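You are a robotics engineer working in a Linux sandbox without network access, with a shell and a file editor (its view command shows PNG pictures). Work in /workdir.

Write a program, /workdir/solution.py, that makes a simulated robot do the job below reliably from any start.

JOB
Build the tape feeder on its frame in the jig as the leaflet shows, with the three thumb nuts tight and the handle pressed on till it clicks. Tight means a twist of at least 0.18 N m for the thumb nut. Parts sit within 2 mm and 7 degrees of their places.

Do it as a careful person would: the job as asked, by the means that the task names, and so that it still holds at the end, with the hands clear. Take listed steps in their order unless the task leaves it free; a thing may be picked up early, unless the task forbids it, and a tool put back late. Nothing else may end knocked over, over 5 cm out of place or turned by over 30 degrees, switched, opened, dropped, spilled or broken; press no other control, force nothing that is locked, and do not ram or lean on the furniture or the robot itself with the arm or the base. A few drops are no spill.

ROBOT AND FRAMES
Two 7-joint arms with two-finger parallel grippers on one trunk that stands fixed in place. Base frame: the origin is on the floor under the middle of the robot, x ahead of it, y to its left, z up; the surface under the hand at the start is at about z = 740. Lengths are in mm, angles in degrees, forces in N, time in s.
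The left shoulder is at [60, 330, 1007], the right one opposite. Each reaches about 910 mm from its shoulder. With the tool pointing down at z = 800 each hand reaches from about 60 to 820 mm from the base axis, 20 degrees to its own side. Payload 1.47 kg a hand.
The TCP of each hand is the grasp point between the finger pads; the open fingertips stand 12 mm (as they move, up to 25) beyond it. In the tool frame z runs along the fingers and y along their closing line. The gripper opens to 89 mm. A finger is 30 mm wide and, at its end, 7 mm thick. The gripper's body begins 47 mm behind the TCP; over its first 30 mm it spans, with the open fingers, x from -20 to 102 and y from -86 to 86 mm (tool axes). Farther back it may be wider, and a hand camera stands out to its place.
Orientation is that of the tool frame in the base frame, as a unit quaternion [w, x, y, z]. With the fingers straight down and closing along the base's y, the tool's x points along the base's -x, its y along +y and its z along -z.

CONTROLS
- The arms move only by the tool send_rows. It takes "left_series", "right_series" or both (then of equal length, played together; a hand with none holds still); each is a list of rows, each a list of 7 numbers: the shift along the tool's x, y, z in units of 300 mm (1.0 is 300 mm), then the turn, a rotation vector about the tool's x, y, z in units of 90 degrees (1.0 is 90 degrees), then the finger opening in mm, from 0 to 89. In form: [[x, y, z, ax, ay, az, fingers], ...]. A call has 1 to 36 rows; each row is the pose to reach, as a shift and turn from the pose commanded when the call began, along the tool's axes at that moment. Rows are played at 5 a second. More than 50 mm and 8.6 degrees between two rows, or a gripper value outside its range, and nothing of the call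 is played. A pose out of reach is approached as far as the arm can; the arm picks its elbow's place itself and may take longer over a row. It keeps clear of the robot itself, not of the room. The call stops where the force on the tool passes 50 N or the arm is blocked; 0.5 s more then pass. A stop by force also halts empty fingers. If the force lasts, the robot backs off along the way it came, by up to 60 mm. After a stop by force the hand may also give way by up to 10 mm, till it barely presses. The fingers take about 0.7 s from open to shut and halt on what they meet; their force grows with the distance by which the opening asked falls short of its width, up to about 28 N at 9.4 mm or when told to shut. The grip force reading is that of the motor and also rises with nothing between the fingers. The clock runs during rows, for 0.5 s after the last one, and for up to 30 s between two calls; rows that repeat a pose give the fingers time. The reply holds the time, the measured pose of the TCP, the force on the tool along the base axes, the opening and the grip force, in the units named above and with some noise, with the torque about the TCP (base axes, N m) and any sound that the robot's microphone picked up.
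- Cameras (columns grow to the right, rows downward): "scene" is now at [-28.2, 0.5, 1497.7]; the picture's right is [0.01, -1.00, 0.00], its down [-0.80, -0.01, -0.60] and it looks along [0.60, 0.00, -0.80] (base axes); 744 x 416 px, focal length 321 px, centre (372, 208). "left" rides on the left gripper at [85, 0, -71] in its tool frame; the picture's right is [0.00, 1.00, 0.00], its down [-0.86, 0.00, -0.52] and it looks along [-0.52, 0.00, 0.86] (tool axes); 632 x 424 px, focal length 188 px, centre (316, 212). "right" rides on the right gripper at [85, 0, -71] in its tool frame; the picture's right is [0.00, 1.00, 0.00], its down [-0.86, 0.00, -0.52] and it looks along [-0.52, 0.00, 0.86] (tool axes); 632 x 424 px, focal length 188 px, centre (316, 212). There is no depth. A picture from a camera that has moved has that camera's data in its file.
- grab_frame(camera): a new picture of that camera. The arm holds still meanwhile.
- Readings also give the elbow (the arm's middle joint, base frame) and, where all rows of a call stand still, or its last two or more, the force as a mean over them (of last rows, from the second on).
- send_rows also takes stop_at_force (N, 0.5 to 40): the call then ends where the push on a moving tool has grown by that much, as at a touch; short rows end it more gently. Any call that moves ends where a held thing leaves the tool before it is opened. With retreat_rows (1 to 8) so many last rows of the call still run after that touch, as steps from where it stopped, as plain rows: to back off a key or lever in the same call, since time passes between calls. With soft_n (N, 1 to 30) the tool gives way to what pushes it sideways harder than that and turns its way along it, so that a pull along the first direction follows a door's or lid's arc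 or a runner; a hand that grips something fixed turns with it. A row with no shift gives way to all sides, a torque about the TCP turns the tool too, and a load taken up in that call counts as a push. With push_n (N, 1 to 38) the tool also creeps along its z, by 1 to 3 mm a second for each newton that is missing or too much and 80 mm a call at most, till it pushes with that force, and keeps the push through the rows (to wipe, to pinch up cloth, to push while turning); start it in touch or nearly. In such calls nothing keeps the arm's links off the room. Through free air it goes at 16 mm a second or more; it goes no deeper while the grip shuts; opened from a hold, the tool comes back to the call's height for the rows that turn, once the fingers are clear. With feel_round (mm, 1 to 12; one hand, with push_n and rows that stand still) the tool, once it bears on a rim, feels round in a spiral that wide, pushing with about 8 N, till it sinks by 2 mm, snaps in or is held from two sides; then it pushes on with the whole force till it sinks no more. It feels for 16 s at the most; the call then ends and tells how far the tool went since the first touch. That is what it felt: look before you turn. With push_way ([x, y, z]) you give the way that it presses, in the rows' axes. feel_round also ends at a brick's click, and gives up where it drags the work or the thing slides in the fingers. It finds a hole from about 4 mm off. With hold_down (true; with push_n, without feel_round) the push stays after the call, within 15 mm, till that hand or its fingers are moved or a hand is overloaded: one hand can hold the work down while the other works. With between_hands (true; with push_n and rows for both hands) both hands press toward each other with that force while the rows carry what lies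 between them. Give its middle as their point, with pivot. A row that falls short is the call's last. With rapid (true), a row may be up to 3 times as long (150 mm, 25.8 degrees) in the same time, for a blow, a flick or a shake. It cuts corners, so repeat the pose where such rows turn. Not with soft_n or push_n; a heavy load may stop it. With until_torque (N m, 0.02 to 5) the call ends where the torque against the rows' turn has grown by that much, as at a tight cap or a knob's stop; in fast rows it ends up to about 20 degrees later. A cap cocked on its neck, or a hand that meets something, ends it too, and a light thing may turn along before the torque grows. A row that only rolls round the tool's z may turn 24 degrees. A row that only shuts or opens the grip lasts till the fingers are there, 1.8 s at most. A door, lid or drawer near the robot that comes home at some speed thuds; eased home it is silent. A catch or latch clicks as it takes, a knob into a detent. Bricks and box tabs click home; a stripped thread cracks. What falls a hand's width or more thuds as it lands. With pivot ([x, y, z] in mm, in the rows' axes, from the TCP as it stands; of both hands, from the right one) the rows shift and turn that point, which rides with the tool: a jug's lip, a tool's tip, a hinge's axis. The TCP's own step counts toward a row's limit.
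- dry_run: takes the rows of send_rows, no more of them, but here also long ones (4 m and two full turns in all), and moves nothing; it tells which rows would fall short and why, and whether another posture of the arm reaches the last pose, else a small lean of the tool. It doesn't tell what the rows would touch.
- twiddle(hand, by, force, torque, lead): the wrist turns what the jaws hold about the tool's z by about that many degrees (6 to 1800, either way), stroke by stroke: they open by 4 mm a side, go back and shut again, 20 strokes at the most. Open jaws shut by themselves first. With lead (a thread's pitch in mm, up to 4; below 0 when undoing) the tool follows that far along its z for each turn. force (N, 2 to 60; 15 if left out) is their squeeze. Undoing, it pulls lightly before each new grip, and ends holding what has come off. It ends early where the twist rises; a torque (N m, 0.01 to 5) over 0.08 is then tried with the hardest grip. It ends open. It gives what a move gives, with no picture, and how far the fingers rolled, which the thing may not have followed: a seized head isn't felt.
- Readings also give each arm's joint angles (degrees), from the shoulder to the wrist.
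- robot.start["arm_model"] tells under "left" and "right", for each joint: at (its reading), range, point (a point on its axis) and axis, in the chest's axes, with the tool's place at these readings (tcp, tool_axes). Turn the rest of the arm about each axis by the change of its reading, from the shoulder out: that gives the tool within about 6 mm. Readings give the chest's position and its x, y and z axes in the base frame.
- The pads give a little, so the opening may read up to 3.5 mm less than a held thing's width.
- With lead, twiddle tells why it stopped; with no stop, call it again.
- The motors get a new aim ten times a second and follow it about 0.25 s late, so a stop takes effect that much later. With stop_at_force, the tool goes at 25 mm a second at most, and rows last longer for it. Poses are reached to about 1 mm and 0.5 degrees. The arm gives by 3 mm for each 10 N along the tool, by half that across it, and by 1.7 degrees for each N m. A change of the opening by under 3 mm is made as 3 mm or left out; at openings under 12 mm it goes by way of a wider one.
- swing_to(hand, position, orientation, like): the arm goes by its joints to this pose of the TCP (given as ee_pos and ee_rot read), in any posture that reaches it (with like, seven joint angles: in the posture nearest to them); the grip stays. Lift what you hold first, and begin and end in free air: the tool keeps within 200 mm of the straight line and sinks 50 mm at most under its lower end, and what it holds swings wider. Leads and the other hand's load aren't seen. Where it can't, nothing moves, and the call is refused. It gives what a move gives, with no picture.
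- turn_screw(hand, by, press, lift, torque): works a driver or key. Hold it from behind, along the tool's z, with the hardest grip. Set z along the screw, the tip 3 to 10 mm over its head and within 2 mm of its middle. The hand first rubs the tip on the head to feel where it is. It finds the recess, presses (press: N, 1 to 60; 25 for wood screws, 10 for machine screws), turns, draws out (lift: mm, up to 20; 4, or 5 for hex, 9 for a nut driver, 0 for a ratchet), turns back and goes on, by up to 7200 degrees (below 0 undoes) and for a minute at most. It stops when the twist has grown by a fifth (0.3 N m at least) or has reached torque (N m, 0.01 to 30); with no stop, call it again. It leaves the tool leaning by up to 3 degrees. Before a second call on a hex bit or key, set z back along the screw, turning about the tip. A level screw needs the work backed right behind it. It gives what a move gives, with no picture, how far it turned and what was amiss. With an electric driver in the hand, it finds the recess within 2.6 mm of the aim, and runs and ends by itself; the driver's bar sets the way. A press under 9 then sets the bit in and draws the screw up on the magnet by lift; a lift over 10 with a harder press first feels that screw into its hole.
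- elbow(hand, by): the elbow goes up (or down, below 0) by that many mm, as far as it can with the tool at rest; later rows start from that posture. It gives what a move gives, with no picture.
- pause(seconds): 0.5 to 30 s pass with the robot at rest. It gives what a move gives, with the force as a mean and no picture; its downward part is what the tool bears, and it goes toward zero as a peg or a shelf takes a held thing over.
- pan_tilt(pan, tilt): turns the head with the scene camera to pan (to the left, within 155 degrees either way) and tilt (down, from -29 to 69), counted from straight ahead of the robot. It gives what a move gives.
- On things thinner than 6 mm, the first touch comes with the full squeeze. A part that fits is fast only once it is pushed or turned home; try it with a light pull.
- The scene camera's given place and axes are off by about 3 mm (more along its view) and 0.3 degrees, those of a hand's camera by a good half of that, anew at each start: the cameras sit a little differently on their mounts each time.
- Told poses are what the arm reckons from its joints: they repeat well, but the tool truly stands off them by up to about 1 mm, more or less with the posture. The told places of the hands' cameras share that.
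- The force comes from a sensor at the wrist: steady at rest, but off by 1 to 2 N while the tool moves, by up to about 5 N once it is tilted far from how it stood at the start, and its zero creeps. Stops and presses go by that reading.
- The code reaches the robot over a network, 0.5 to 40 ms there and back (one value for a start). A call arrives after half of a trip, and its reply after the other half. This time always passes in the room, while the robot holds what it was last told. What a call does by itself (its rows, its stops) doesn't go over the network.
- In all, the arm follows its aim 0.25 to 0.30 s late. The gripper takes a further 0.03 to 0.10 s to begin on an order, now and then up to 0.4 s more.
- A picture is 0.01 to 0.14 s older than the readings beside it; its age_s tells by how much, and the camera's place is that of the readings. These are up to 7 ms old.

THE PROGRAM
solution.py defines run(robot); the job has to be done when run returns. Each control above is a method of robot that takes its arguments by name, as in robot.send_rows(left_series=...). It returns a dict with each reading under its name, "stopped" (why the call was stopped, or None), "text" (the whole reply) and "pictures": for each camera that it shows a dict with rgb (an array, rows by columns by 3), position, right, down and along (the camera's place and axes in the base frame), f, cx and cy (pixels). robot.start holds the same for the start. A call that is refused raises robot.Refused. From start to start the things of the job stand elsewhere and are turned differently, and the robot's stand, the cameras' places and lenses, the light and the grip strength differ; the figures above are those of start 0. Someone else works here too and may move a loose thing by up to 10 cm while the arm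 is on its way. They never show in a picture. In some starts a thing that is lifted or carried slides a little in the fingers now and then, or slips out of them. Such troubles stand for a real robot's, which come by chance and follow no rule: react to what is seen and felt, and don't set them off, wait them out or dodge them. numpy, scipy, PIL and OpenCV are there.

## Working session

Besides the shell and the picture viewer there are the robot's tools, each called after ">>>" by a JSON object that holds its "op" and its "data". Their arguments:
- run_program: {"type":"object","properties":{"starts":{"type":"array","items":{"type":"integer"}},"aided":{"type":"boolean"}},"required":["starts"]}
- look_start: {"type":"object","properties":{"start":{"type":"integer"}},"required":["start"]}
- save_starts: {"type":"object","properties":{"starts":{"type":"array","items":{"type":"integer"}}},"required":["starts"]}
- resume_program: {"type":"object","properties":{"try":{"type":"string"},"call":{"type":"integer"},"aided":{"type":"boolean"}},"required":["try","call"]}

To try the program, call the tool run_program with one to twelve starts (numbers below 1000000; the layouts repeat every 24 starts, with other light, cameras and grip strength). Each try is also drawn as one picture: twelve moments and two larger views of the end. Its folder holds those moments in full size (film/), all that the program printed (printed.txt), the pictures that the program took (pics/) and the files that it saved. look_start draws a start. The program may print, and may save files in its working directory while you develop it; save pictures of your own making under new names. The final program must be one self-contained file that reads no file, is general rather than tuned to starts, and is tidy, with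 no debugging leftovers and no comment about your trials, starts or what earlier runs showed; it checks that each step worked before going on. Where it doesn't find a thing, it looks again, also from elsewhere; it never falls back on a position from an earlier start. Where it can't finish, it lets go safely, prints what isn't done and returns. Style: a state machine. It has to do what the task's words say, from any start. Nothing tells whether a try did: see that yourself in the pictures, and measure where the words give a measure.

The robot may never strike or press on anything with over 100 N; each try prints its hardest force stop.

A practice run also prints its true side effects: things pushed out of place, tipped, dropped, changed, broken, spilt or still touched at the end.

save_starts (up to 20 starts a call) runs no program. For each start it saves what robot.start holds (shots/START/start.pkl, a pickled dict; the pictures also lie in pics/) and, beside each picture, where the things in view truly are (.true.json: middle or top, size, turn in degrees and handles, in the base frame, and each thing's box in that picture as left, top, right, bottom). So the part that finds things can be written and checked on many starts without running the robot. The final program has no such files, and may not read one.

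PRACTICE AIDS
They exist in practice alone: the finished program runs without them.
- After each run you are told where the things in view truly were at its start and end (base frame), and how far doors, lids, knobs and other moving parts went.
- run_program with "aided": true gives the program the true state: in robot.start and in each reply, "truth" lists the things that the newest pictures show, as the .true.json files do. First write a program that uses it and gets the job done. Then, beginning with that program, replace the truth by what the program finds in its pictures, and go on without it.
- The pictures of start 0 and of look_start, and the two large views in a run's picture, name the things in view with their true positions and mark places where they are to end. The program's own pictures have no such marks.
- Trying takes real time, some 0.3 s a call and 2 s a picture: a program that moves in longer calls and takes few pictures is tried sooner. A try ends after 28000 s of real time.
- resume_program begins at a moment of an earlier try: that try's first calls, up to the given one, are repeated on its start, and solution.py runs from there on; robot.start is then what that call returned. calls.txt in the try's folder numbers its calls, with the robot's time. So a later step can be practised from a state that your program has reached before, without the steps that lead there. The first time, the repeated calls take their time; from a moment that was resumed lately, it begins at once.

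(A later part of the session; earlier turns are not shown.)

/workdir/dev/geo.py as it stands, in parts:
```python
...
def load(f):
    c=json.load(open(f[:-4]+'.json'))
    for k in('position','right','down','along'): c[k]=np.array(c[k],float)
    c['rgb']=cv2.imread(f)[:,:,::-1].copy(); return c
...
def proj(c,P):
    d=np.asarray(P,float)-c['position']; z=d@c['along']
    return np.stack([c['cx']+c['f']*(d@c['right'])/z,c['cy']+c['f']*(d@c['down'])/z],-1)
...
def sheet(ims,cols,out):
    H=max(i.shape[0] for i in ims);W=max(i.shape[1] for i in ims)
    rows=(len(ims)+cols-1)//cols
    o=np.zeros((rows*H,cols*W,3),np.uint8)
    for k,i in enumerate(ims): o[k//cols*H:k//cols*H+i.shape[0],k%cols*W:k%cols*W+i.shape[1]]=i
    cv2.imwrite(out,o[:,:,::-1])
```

```bash
cd /workdir/dev; ls ../runs/006_start0; find /workdir -name log.pkl; head -42 ../runs/006_start0/printed.txt; python3 -c "
from geo import *
import pickle,glob
L=pickle.load(open(glob.glob('/workdir/**/log.pkl',recursive=True)[0],'rb'))
pos=dict(card=(345,104),roller=(511,222),yellow=(586,223),stepper=(640,503),white=(741,450),sprocket=(726,193),nut=(430,-189),lever=(550,-467),pinch=(611,-372),handle=(563,-230),peel=(743,-240),cover=(703,-25))
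def crops(names,out,half=60,sc=4):
  ims=[]
  for n,h,c in L:
    if n in names:
        u,v=proj(c,[*pos[n],750]); im=cv2.getRectSubPix(c['rgb'],(2*half,2*half),(u,v))[::-1,::-1]
        ims.append(cv2.resize(im,None,fx=sc,fy=sc,interpolation=cv2.INTER_CUBIC))
  sheet(ims,4,out)
crops(['card','stepper','white','sprocket'],'/tmp/a.png',78,3)
crops(['nut','lever','handle','peel'],'/tmp/b.png',78,3)
"
```

```text
calls.txt
film
film.png
log.pkl
pics
printed.txt
solution.py
/workdir/runs/006_start0/log.pkl
card 0 [400. 104. 772.] [400.6, 103.9, 772.8] None [43.9, 10.4, -10.0, 141.8, 4.0, 27.9, -149.4]
card 90 [345. 159. 772.] [345.0, 159.2, 771.2] None [46.6, -1.0, -15.8, 157.4, -0.5, 23.4, -58.7]
card 180 [290. 104. 772.] [289.7, 103.6, 771.7] None [48.0, -2.5, -3.5, 159.0, -1.0, 23.7, 45.4]
card 270 [345.  49. 772.] [345.6, 49.7, 772.5] None [50.3, 9.2, -5.7, 143.4, 2.3, 27.7, 133.2]
roller 270 [511. 167. 800.] [510.8, 166.9, 800.0] None [34.1, 17.1, -14.2, 126.3, 6.8, 37.1, 104.9]
roller 180 [456. 222. 800.] [455.7, 221.6, 799.8] None [20.7, 6.2, -5.4, 141.1, 1.4, 32.7, 14.5]
roller 90 [511. 277. 800.] [511.6, 276.6, 800.1] None [9.2, 12.9, -2.5, 131.6, 1.0, 35.4, -84.4]
roller 0 [566. 222. 800.] [565.7, 222.6, 800.1] None [-0.6, 23.0, 13.1, 117.1, -8.2, 40.7, -162.1]
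yellow 0 [641. 223. 800.] [641.1, 222.6, 800.7] None [0.9, 34.8, 11.1, 97.8, -8.2, 48.0, -164.7]
yellow 90 [586. 278. 800.] [585.4, 277.7, 800.1] None [10.0, 24.3, -4.6, 114.3, 2.8, 41.7, -86.1]
yellow 180 [531. 223. 800.] [531.4, 222.9, 799.0] None [32.2, 18.4, -19.5, 125.2, 9.7, 37.6, 6.3]
yellow 270 [586. 168. 800.] [585.6, 167.7, 799.8] None [46.7, 32.3, -32.7, 108.1, 23.6, 46.5, 91.3]
stepper 270 [640. 448. 777.] [640.3, 448.1, 778.2] None [16.5, 42.6, -33.7, 96.4, 28.8, 49.9, 61.0]
stepper 180 [585. 503. 777.] [584.7, 503.1, 775.4] None [-1.4, 32.3, -18.3, 108.2, 14.9, 41.9, -28.3]
stepper 90 [640. 558. 777.] [639.9, 557.7, 777.9] None [-21.8, 42.1, 0.4, 88.6, -0.3, 48.9, -111.3]
stepper 0 [695. 503. 777.] [695.2, 503.5, 776.5] None [-42.1, 58.8, 42.7, 73.2, -40.8, 63.1, -175.1]
white 0 [796. 450. 777.] [767.3, 461.0, 821.0] None [-27.0, 85.2, 92.8, 31.4, -90.0, 95.1, -175.6]
white 90 [741. 505. 777.] [740.4, 507.0, 776.5] None [-41.0, 89.1, 91.7, 48.2, -90.6, 91.9, -82.5]
white 180 [686. 450. 777.] [685.4, 450.8, 777.4] None [-55.8, 89.4, 91.9, 78.6, -89.7, 91.5, 22.9]
white 270 [741. 395. 777.] [741.4, 394.1, 776.4] None [-37.8, 88.5, 90.5, 58.3, -89.0, 91.6, 110.5]
sprocket 270 [726. 138. 778.] [726.0, 137.0, 777.8] None [-14.0, 88.3, 90.1, 54.5, -88.9, 91.0, 130.8]
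sprocket 180 [671. 193. 778.] [671.8, 193.5, 778.7] None [-34.0, 89.2, 92.0, 81.6, -89.7, 92.0, 47.5]
sprocket 90 [726. 248. 778.] [725.7, 248.3, 777.2] None [-29.1, 88.6, 90.9, 64.4, -88.8, 91.7, -54.8]
sprocket 0 [781. 193. 778.] [772.3, 199.6, 778.0] None [-1.1, 88.0, 87.5, 22.7, -86.8, 90.6, -146.8]
frame 0 [631. 130. 803.] [632.4, 131.1, 803.7] None [-30.9, 86.4, 92.9, 87.1, -86.4, 93.3, -123.7]
frame 90 [576. 185. 803.] [575.1, 183.6, 803.2] None [-46.8, 85.3, 93.0, 106.5, -84.8, 91.5, -30.1]
frame 180 [521. 130. 803.] [521.0, 129.9, 803.5] None [-44.4, 82.3, 92.0, 114.0, -82.2, 88.7, 69.6]
frame 180 [521.  70. 803.] [521.9, 70.4, 802.4] None [-34.2, 82.0, 90.8, 107.7, -82.0, 88.3, 73.5]
frame 90 [576. 125. 803.] [575.9, 125.2, 803.0] None [-37.7, 85.1, 92.4, 101.3, -84.4, 91.4, -26.1]
frame 0 [631.  70. 803.] [630.8, 69.6, 803.3] None [-21.8, 86.1, 92.2, 80.9, -86.6, 92.8, -120.9]
frame 0 [631.  10. 803.] [630.7, 9.8, 803.9] None [-11.2, 86.0, 91.7, 71.4, -86.8, 92.9, -119.6]
frame 90 [576.  65. 803.] [576.1, 64.9, 802.3] None [-28.0, 84.8, 91.7, 95.1, -84.9, 91.1, -22.6]
frame 180 [521.  10. 803.] [521.3, 10.4, 802.3] None [-23.7, 82.6, 90.4, 100.1, -82.8, 89.1, 76.7]
nut 0 [ 485. -189.  772.] [485.6, -188.4, 772.5] None [33.9, 16.5, -15.0, 133.3, 8.5, 31.0, -168.0]
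nut -90 [ 430. -244.  772.] [429.4, -244.0, 771.8] None [46.7, 7.3, -32.3, 148.0, 8.8, 25.8, -83.1]
nut -180 [ 375. -189.  772.] [375.7, -189.8, 772.1] None [57.7, 1.3, -33.4, 154.5, 1.5, 24.6, 23.1]
nut -270 [ 430. -134.  772.] [429.6, -133.4, 771.8] None [70.5, 16.0, -40.7, 139.0, 21.0, 30.4, 102.3]
lever -270 [ 550. -412.  777.] [550.4, -412.3, 777.1] None [34.6, 31.4, -45.4, 120.6, 33.6, 41.3, 57.2]
lever -180 [ 495. -467.  777.] [494.4, -466.8, 776.9] None [14.1, 19.0, -30.8, 131.6, 17.6, 32.8, -30.0]
lever -90 [ 550. -522.  777.] [550.3, -521.5, 776.7] None [-8.7, 27.6, -13.2, 114.7, 9.8, 39.1, -118.1]
lever 0 [ 605. -467.  777.] [604.4, -467.2, 776.9] None [-45.1, 37.9, 34.9, 105.2, -29.4, 46.1, -175.3]
pinch 0 [ 666. -372.  777.] [666.4, -372.0, 778.6] None [-34.7, 47.3, 38.9, 91.7, -34.7, 53.4, -163.9]
```

View /tmp/a.png

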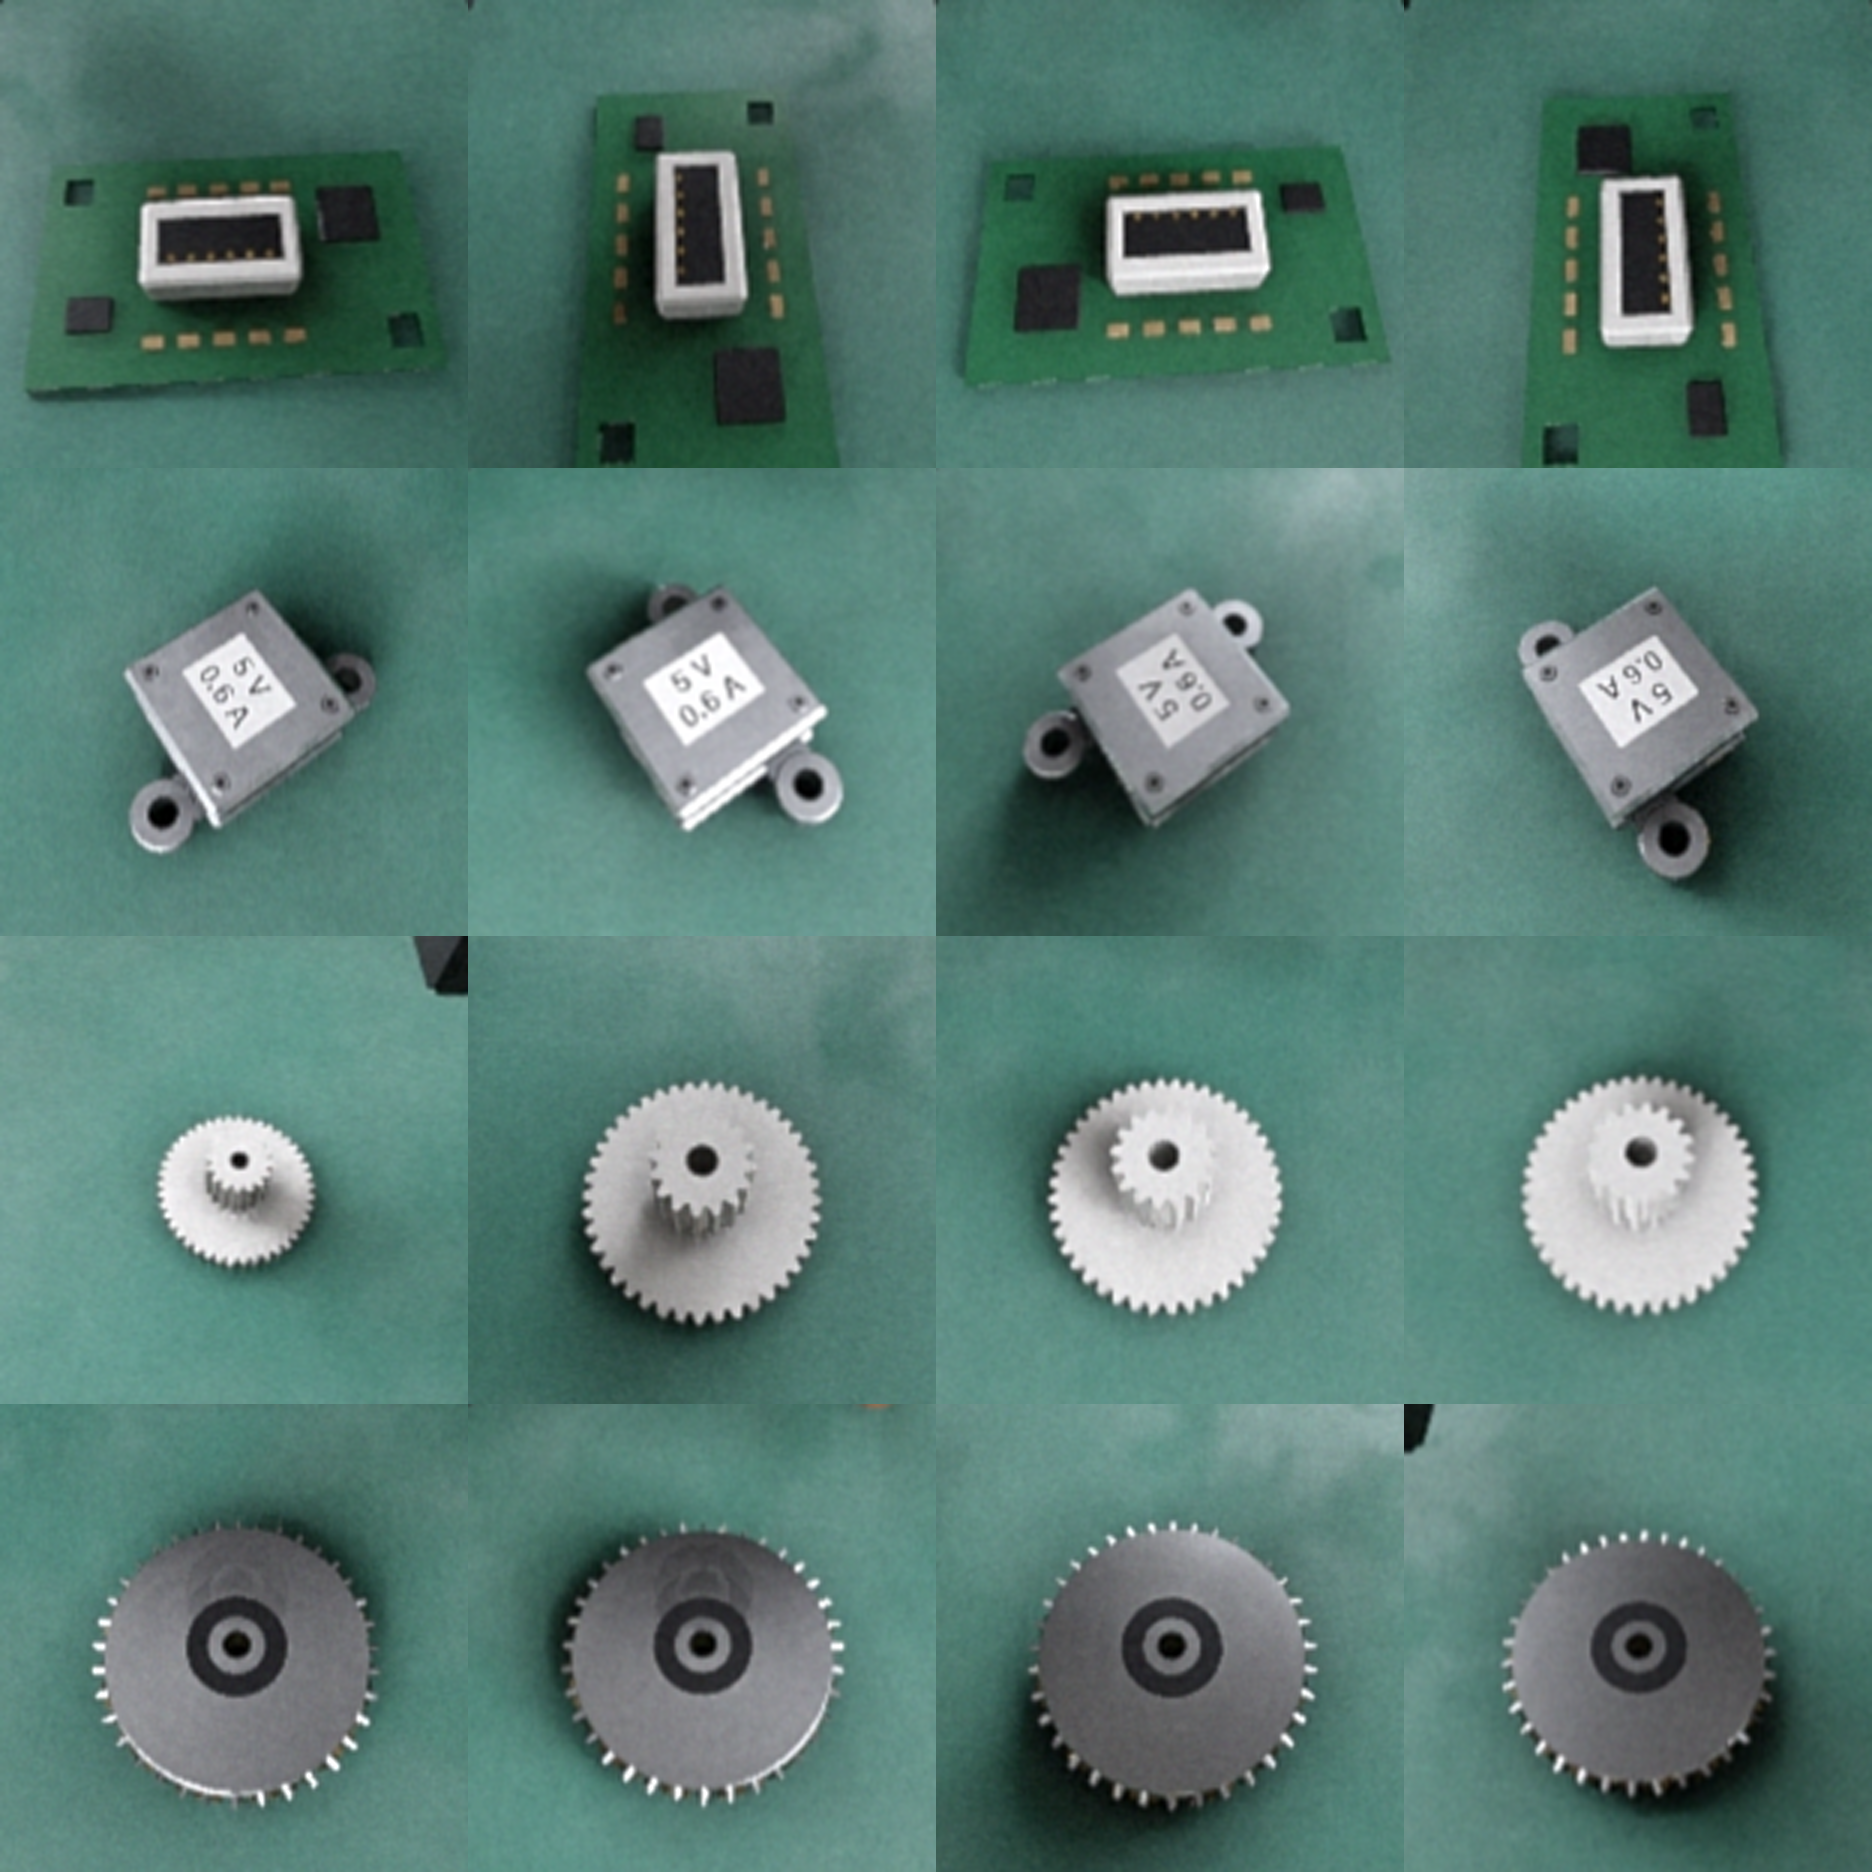

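View /tmp/b.png

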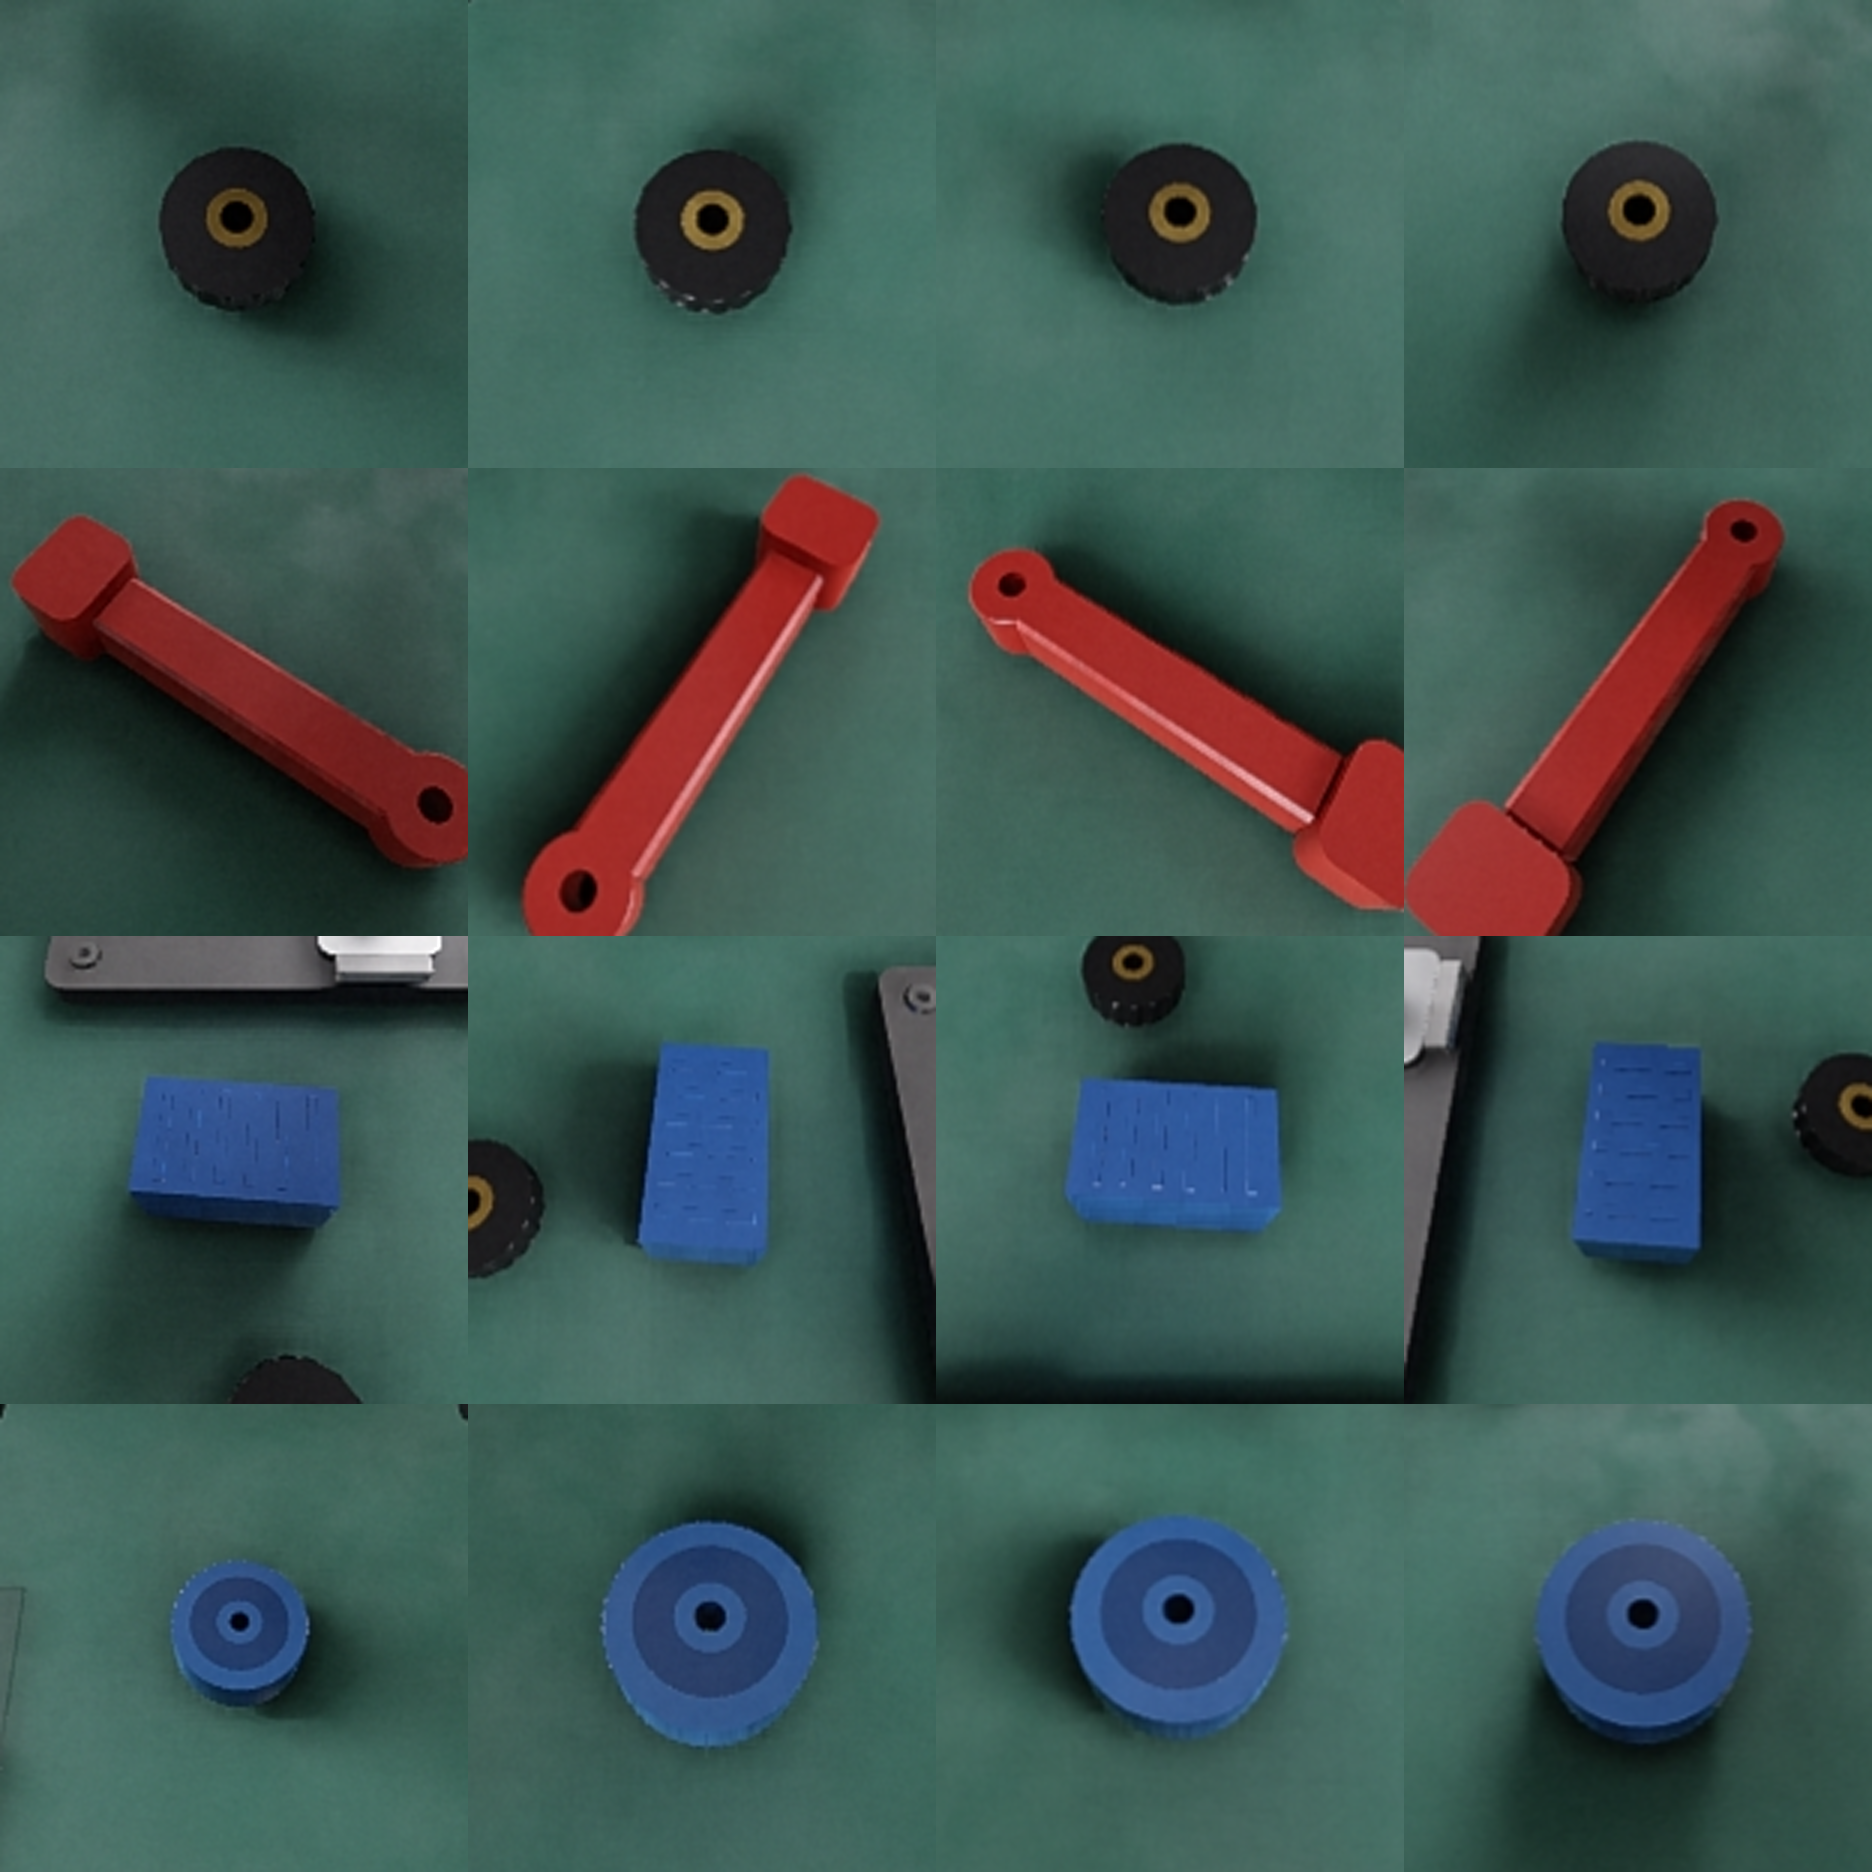

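```bash
cd /workdir/dev; python3 -c "
from geo import *
import pickle,glob
L=pickle.load(open('/workdir/runs/006_start0/log.pkl','rb'))
F=[c for n,h,c in L if n=='frame']
for i,c in enumerate(F): print(i,c['position'],c['along'].round(2))
ims=[]
for i,box in ((3,(130,20,560,200)),(15,(100,20,530,200)),(4,(170,0,470,200)),):
    im=F[i]['rgb'][box[1]:box[3],box[0]:box[2]][::-1,::-1]
    ims.append(cv2.resize(im,None,fx=3.5,fy=3.5,interpolation=cv2.INTER_CUBIC))
sheet(ims[:2],1,'/tmp/a.png')
"
```

```text
0 [547.1 130.9 874.7] [ 0.51  0.   -0.86]
1 [575.2  98.  873.6] [ 0.    0.52 -0.86]
2 [607.1 129.8 873.8] [-0.52  0.   -0.86]
3 [607.6  70.4 872.6] [-0.52 -0.   -0.85]
4 [576.5  39.5 873.9] [-0.01  0.51 -0.86]
5 [544.7  69.7 873.9] [ 0.52 -0.   -0.86]
6 [544.6   9.5 874. ] [ 0.52 -0.   -0.86]
7 [576.3 -21.1 873.1] [ 0.    0.52 -0.86]
8 [606.7  10.9 873.1] [-0.52 -0.   -0.86]
9 [547.5 -19.5 873.9] [ 0.52  0.   -0.86]
10 [577.    9.4 874.4] [-0.   -0.52 -0.86]
11 [606.5 -19.8 872.7] [-0.52 -0.01 -0.85]
12 [604.7 -79.9 873.4] [-0.52  0.   -0.86]
13 [576.8 -49.9 874.4] [-0.   -0.52 -0.86]
14 [545.8 -80.  873.6] [ 0.52 -0.   -0.85]
15 [ 545.6 -139.4  873.7] [ 0.52  0.   -0.85]
16 [ 577.3 -111.1  874.3] [-0.   -0.52 -0.86]
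17 [ 606.2 -139.6  873.6] [-0.52 -0.01 -0.85]
```

View /tmp/a.png

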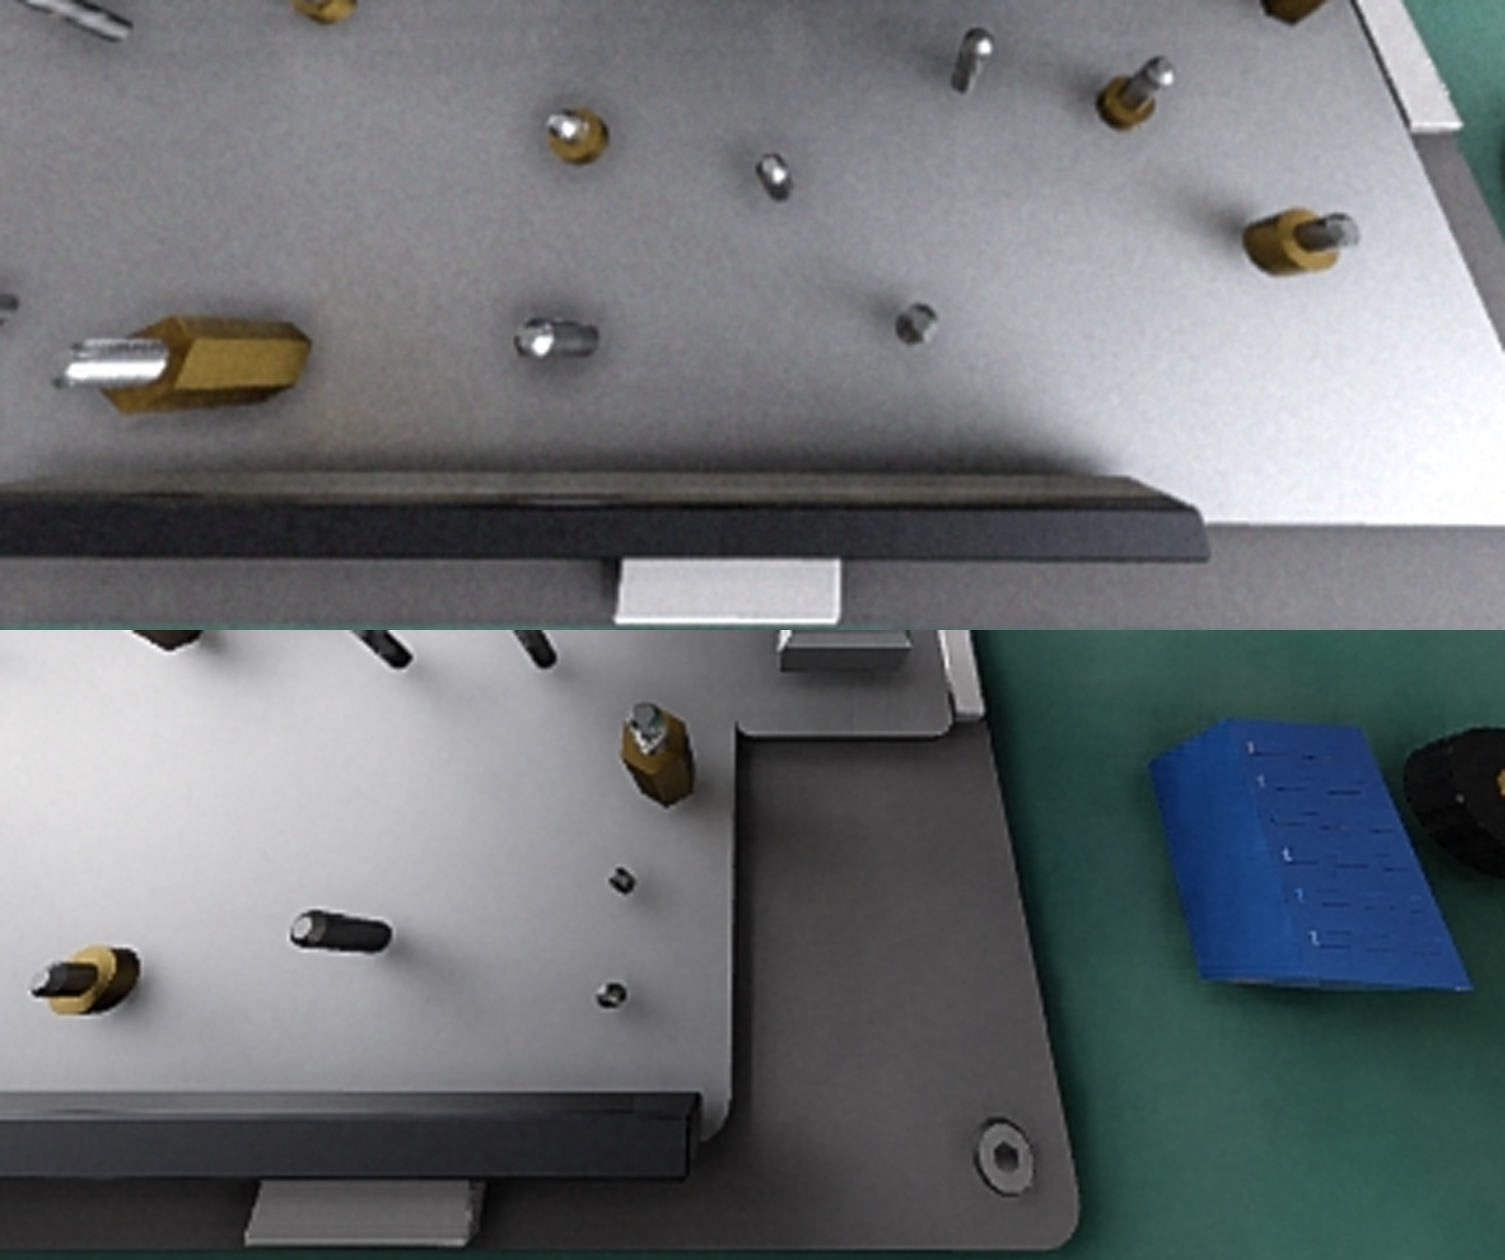

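```bash
cd /workdir/dev; cat > g1.py <<'E'
from geo import *
import pickle,glob
L=pickle.load(open('/workdir/runs/006_start0/log.pkl','rb'))
F=[c for n,h,c in L if n=='frame']
def topm(c,x,y,z,w,h,s):
    a,b=np.meshgrid((np.arange(int(w*s))+.5)/s,(np.arange(int(h*s))+.5)/s)
    P=np.stack([x+h/2-b,y+w/2-a,z+0*a],-1)
    uv=proj(c,P).astype(np.float32)-0.5
    im=cv2.remap(c['rgb'],uv[...,0],uv[...,1],cv2.INTER_CUBIC).astype(np.float32)
    ok=(uv[...,0]>5)&(uv[...,0]<627)&(uv[...,1]>2)&(uv[...,1]<185)&((P-c['position'])@c['along']>10)&(np.linalg.norm(P-c['position'],axis=-1)<175)
    im[~ok]=np.nan
    return im
s=4.6
ims=[]
for z in (751,):
    im=np.nanmedian([topm(c,576,0,z,400,140,s) for c in F],0)
    im=np.nan_to_num(im).astype(np.uint8)
    for y in range(-200,201,20):
        u=int((200-y)*s); cv2.line(im,(u,0),(u,10),(255,0,0),1); cv2.putText(im,str(y),(u-12,22),0,.4,(255,255,0))
    for x in range(510,646,10):
        v=int((646-x)*s); cv2.line(im,(0,v),(10,v),(255,0,0),1); cv2.putText(im,str(x),(12,v+4),0,.4,(255,255,0))
    ims.append(im)
sheet(ims,1,'/tmp/a.png')
E
python3 g1.py 2>/dev/null
```

```text
(no output)
```

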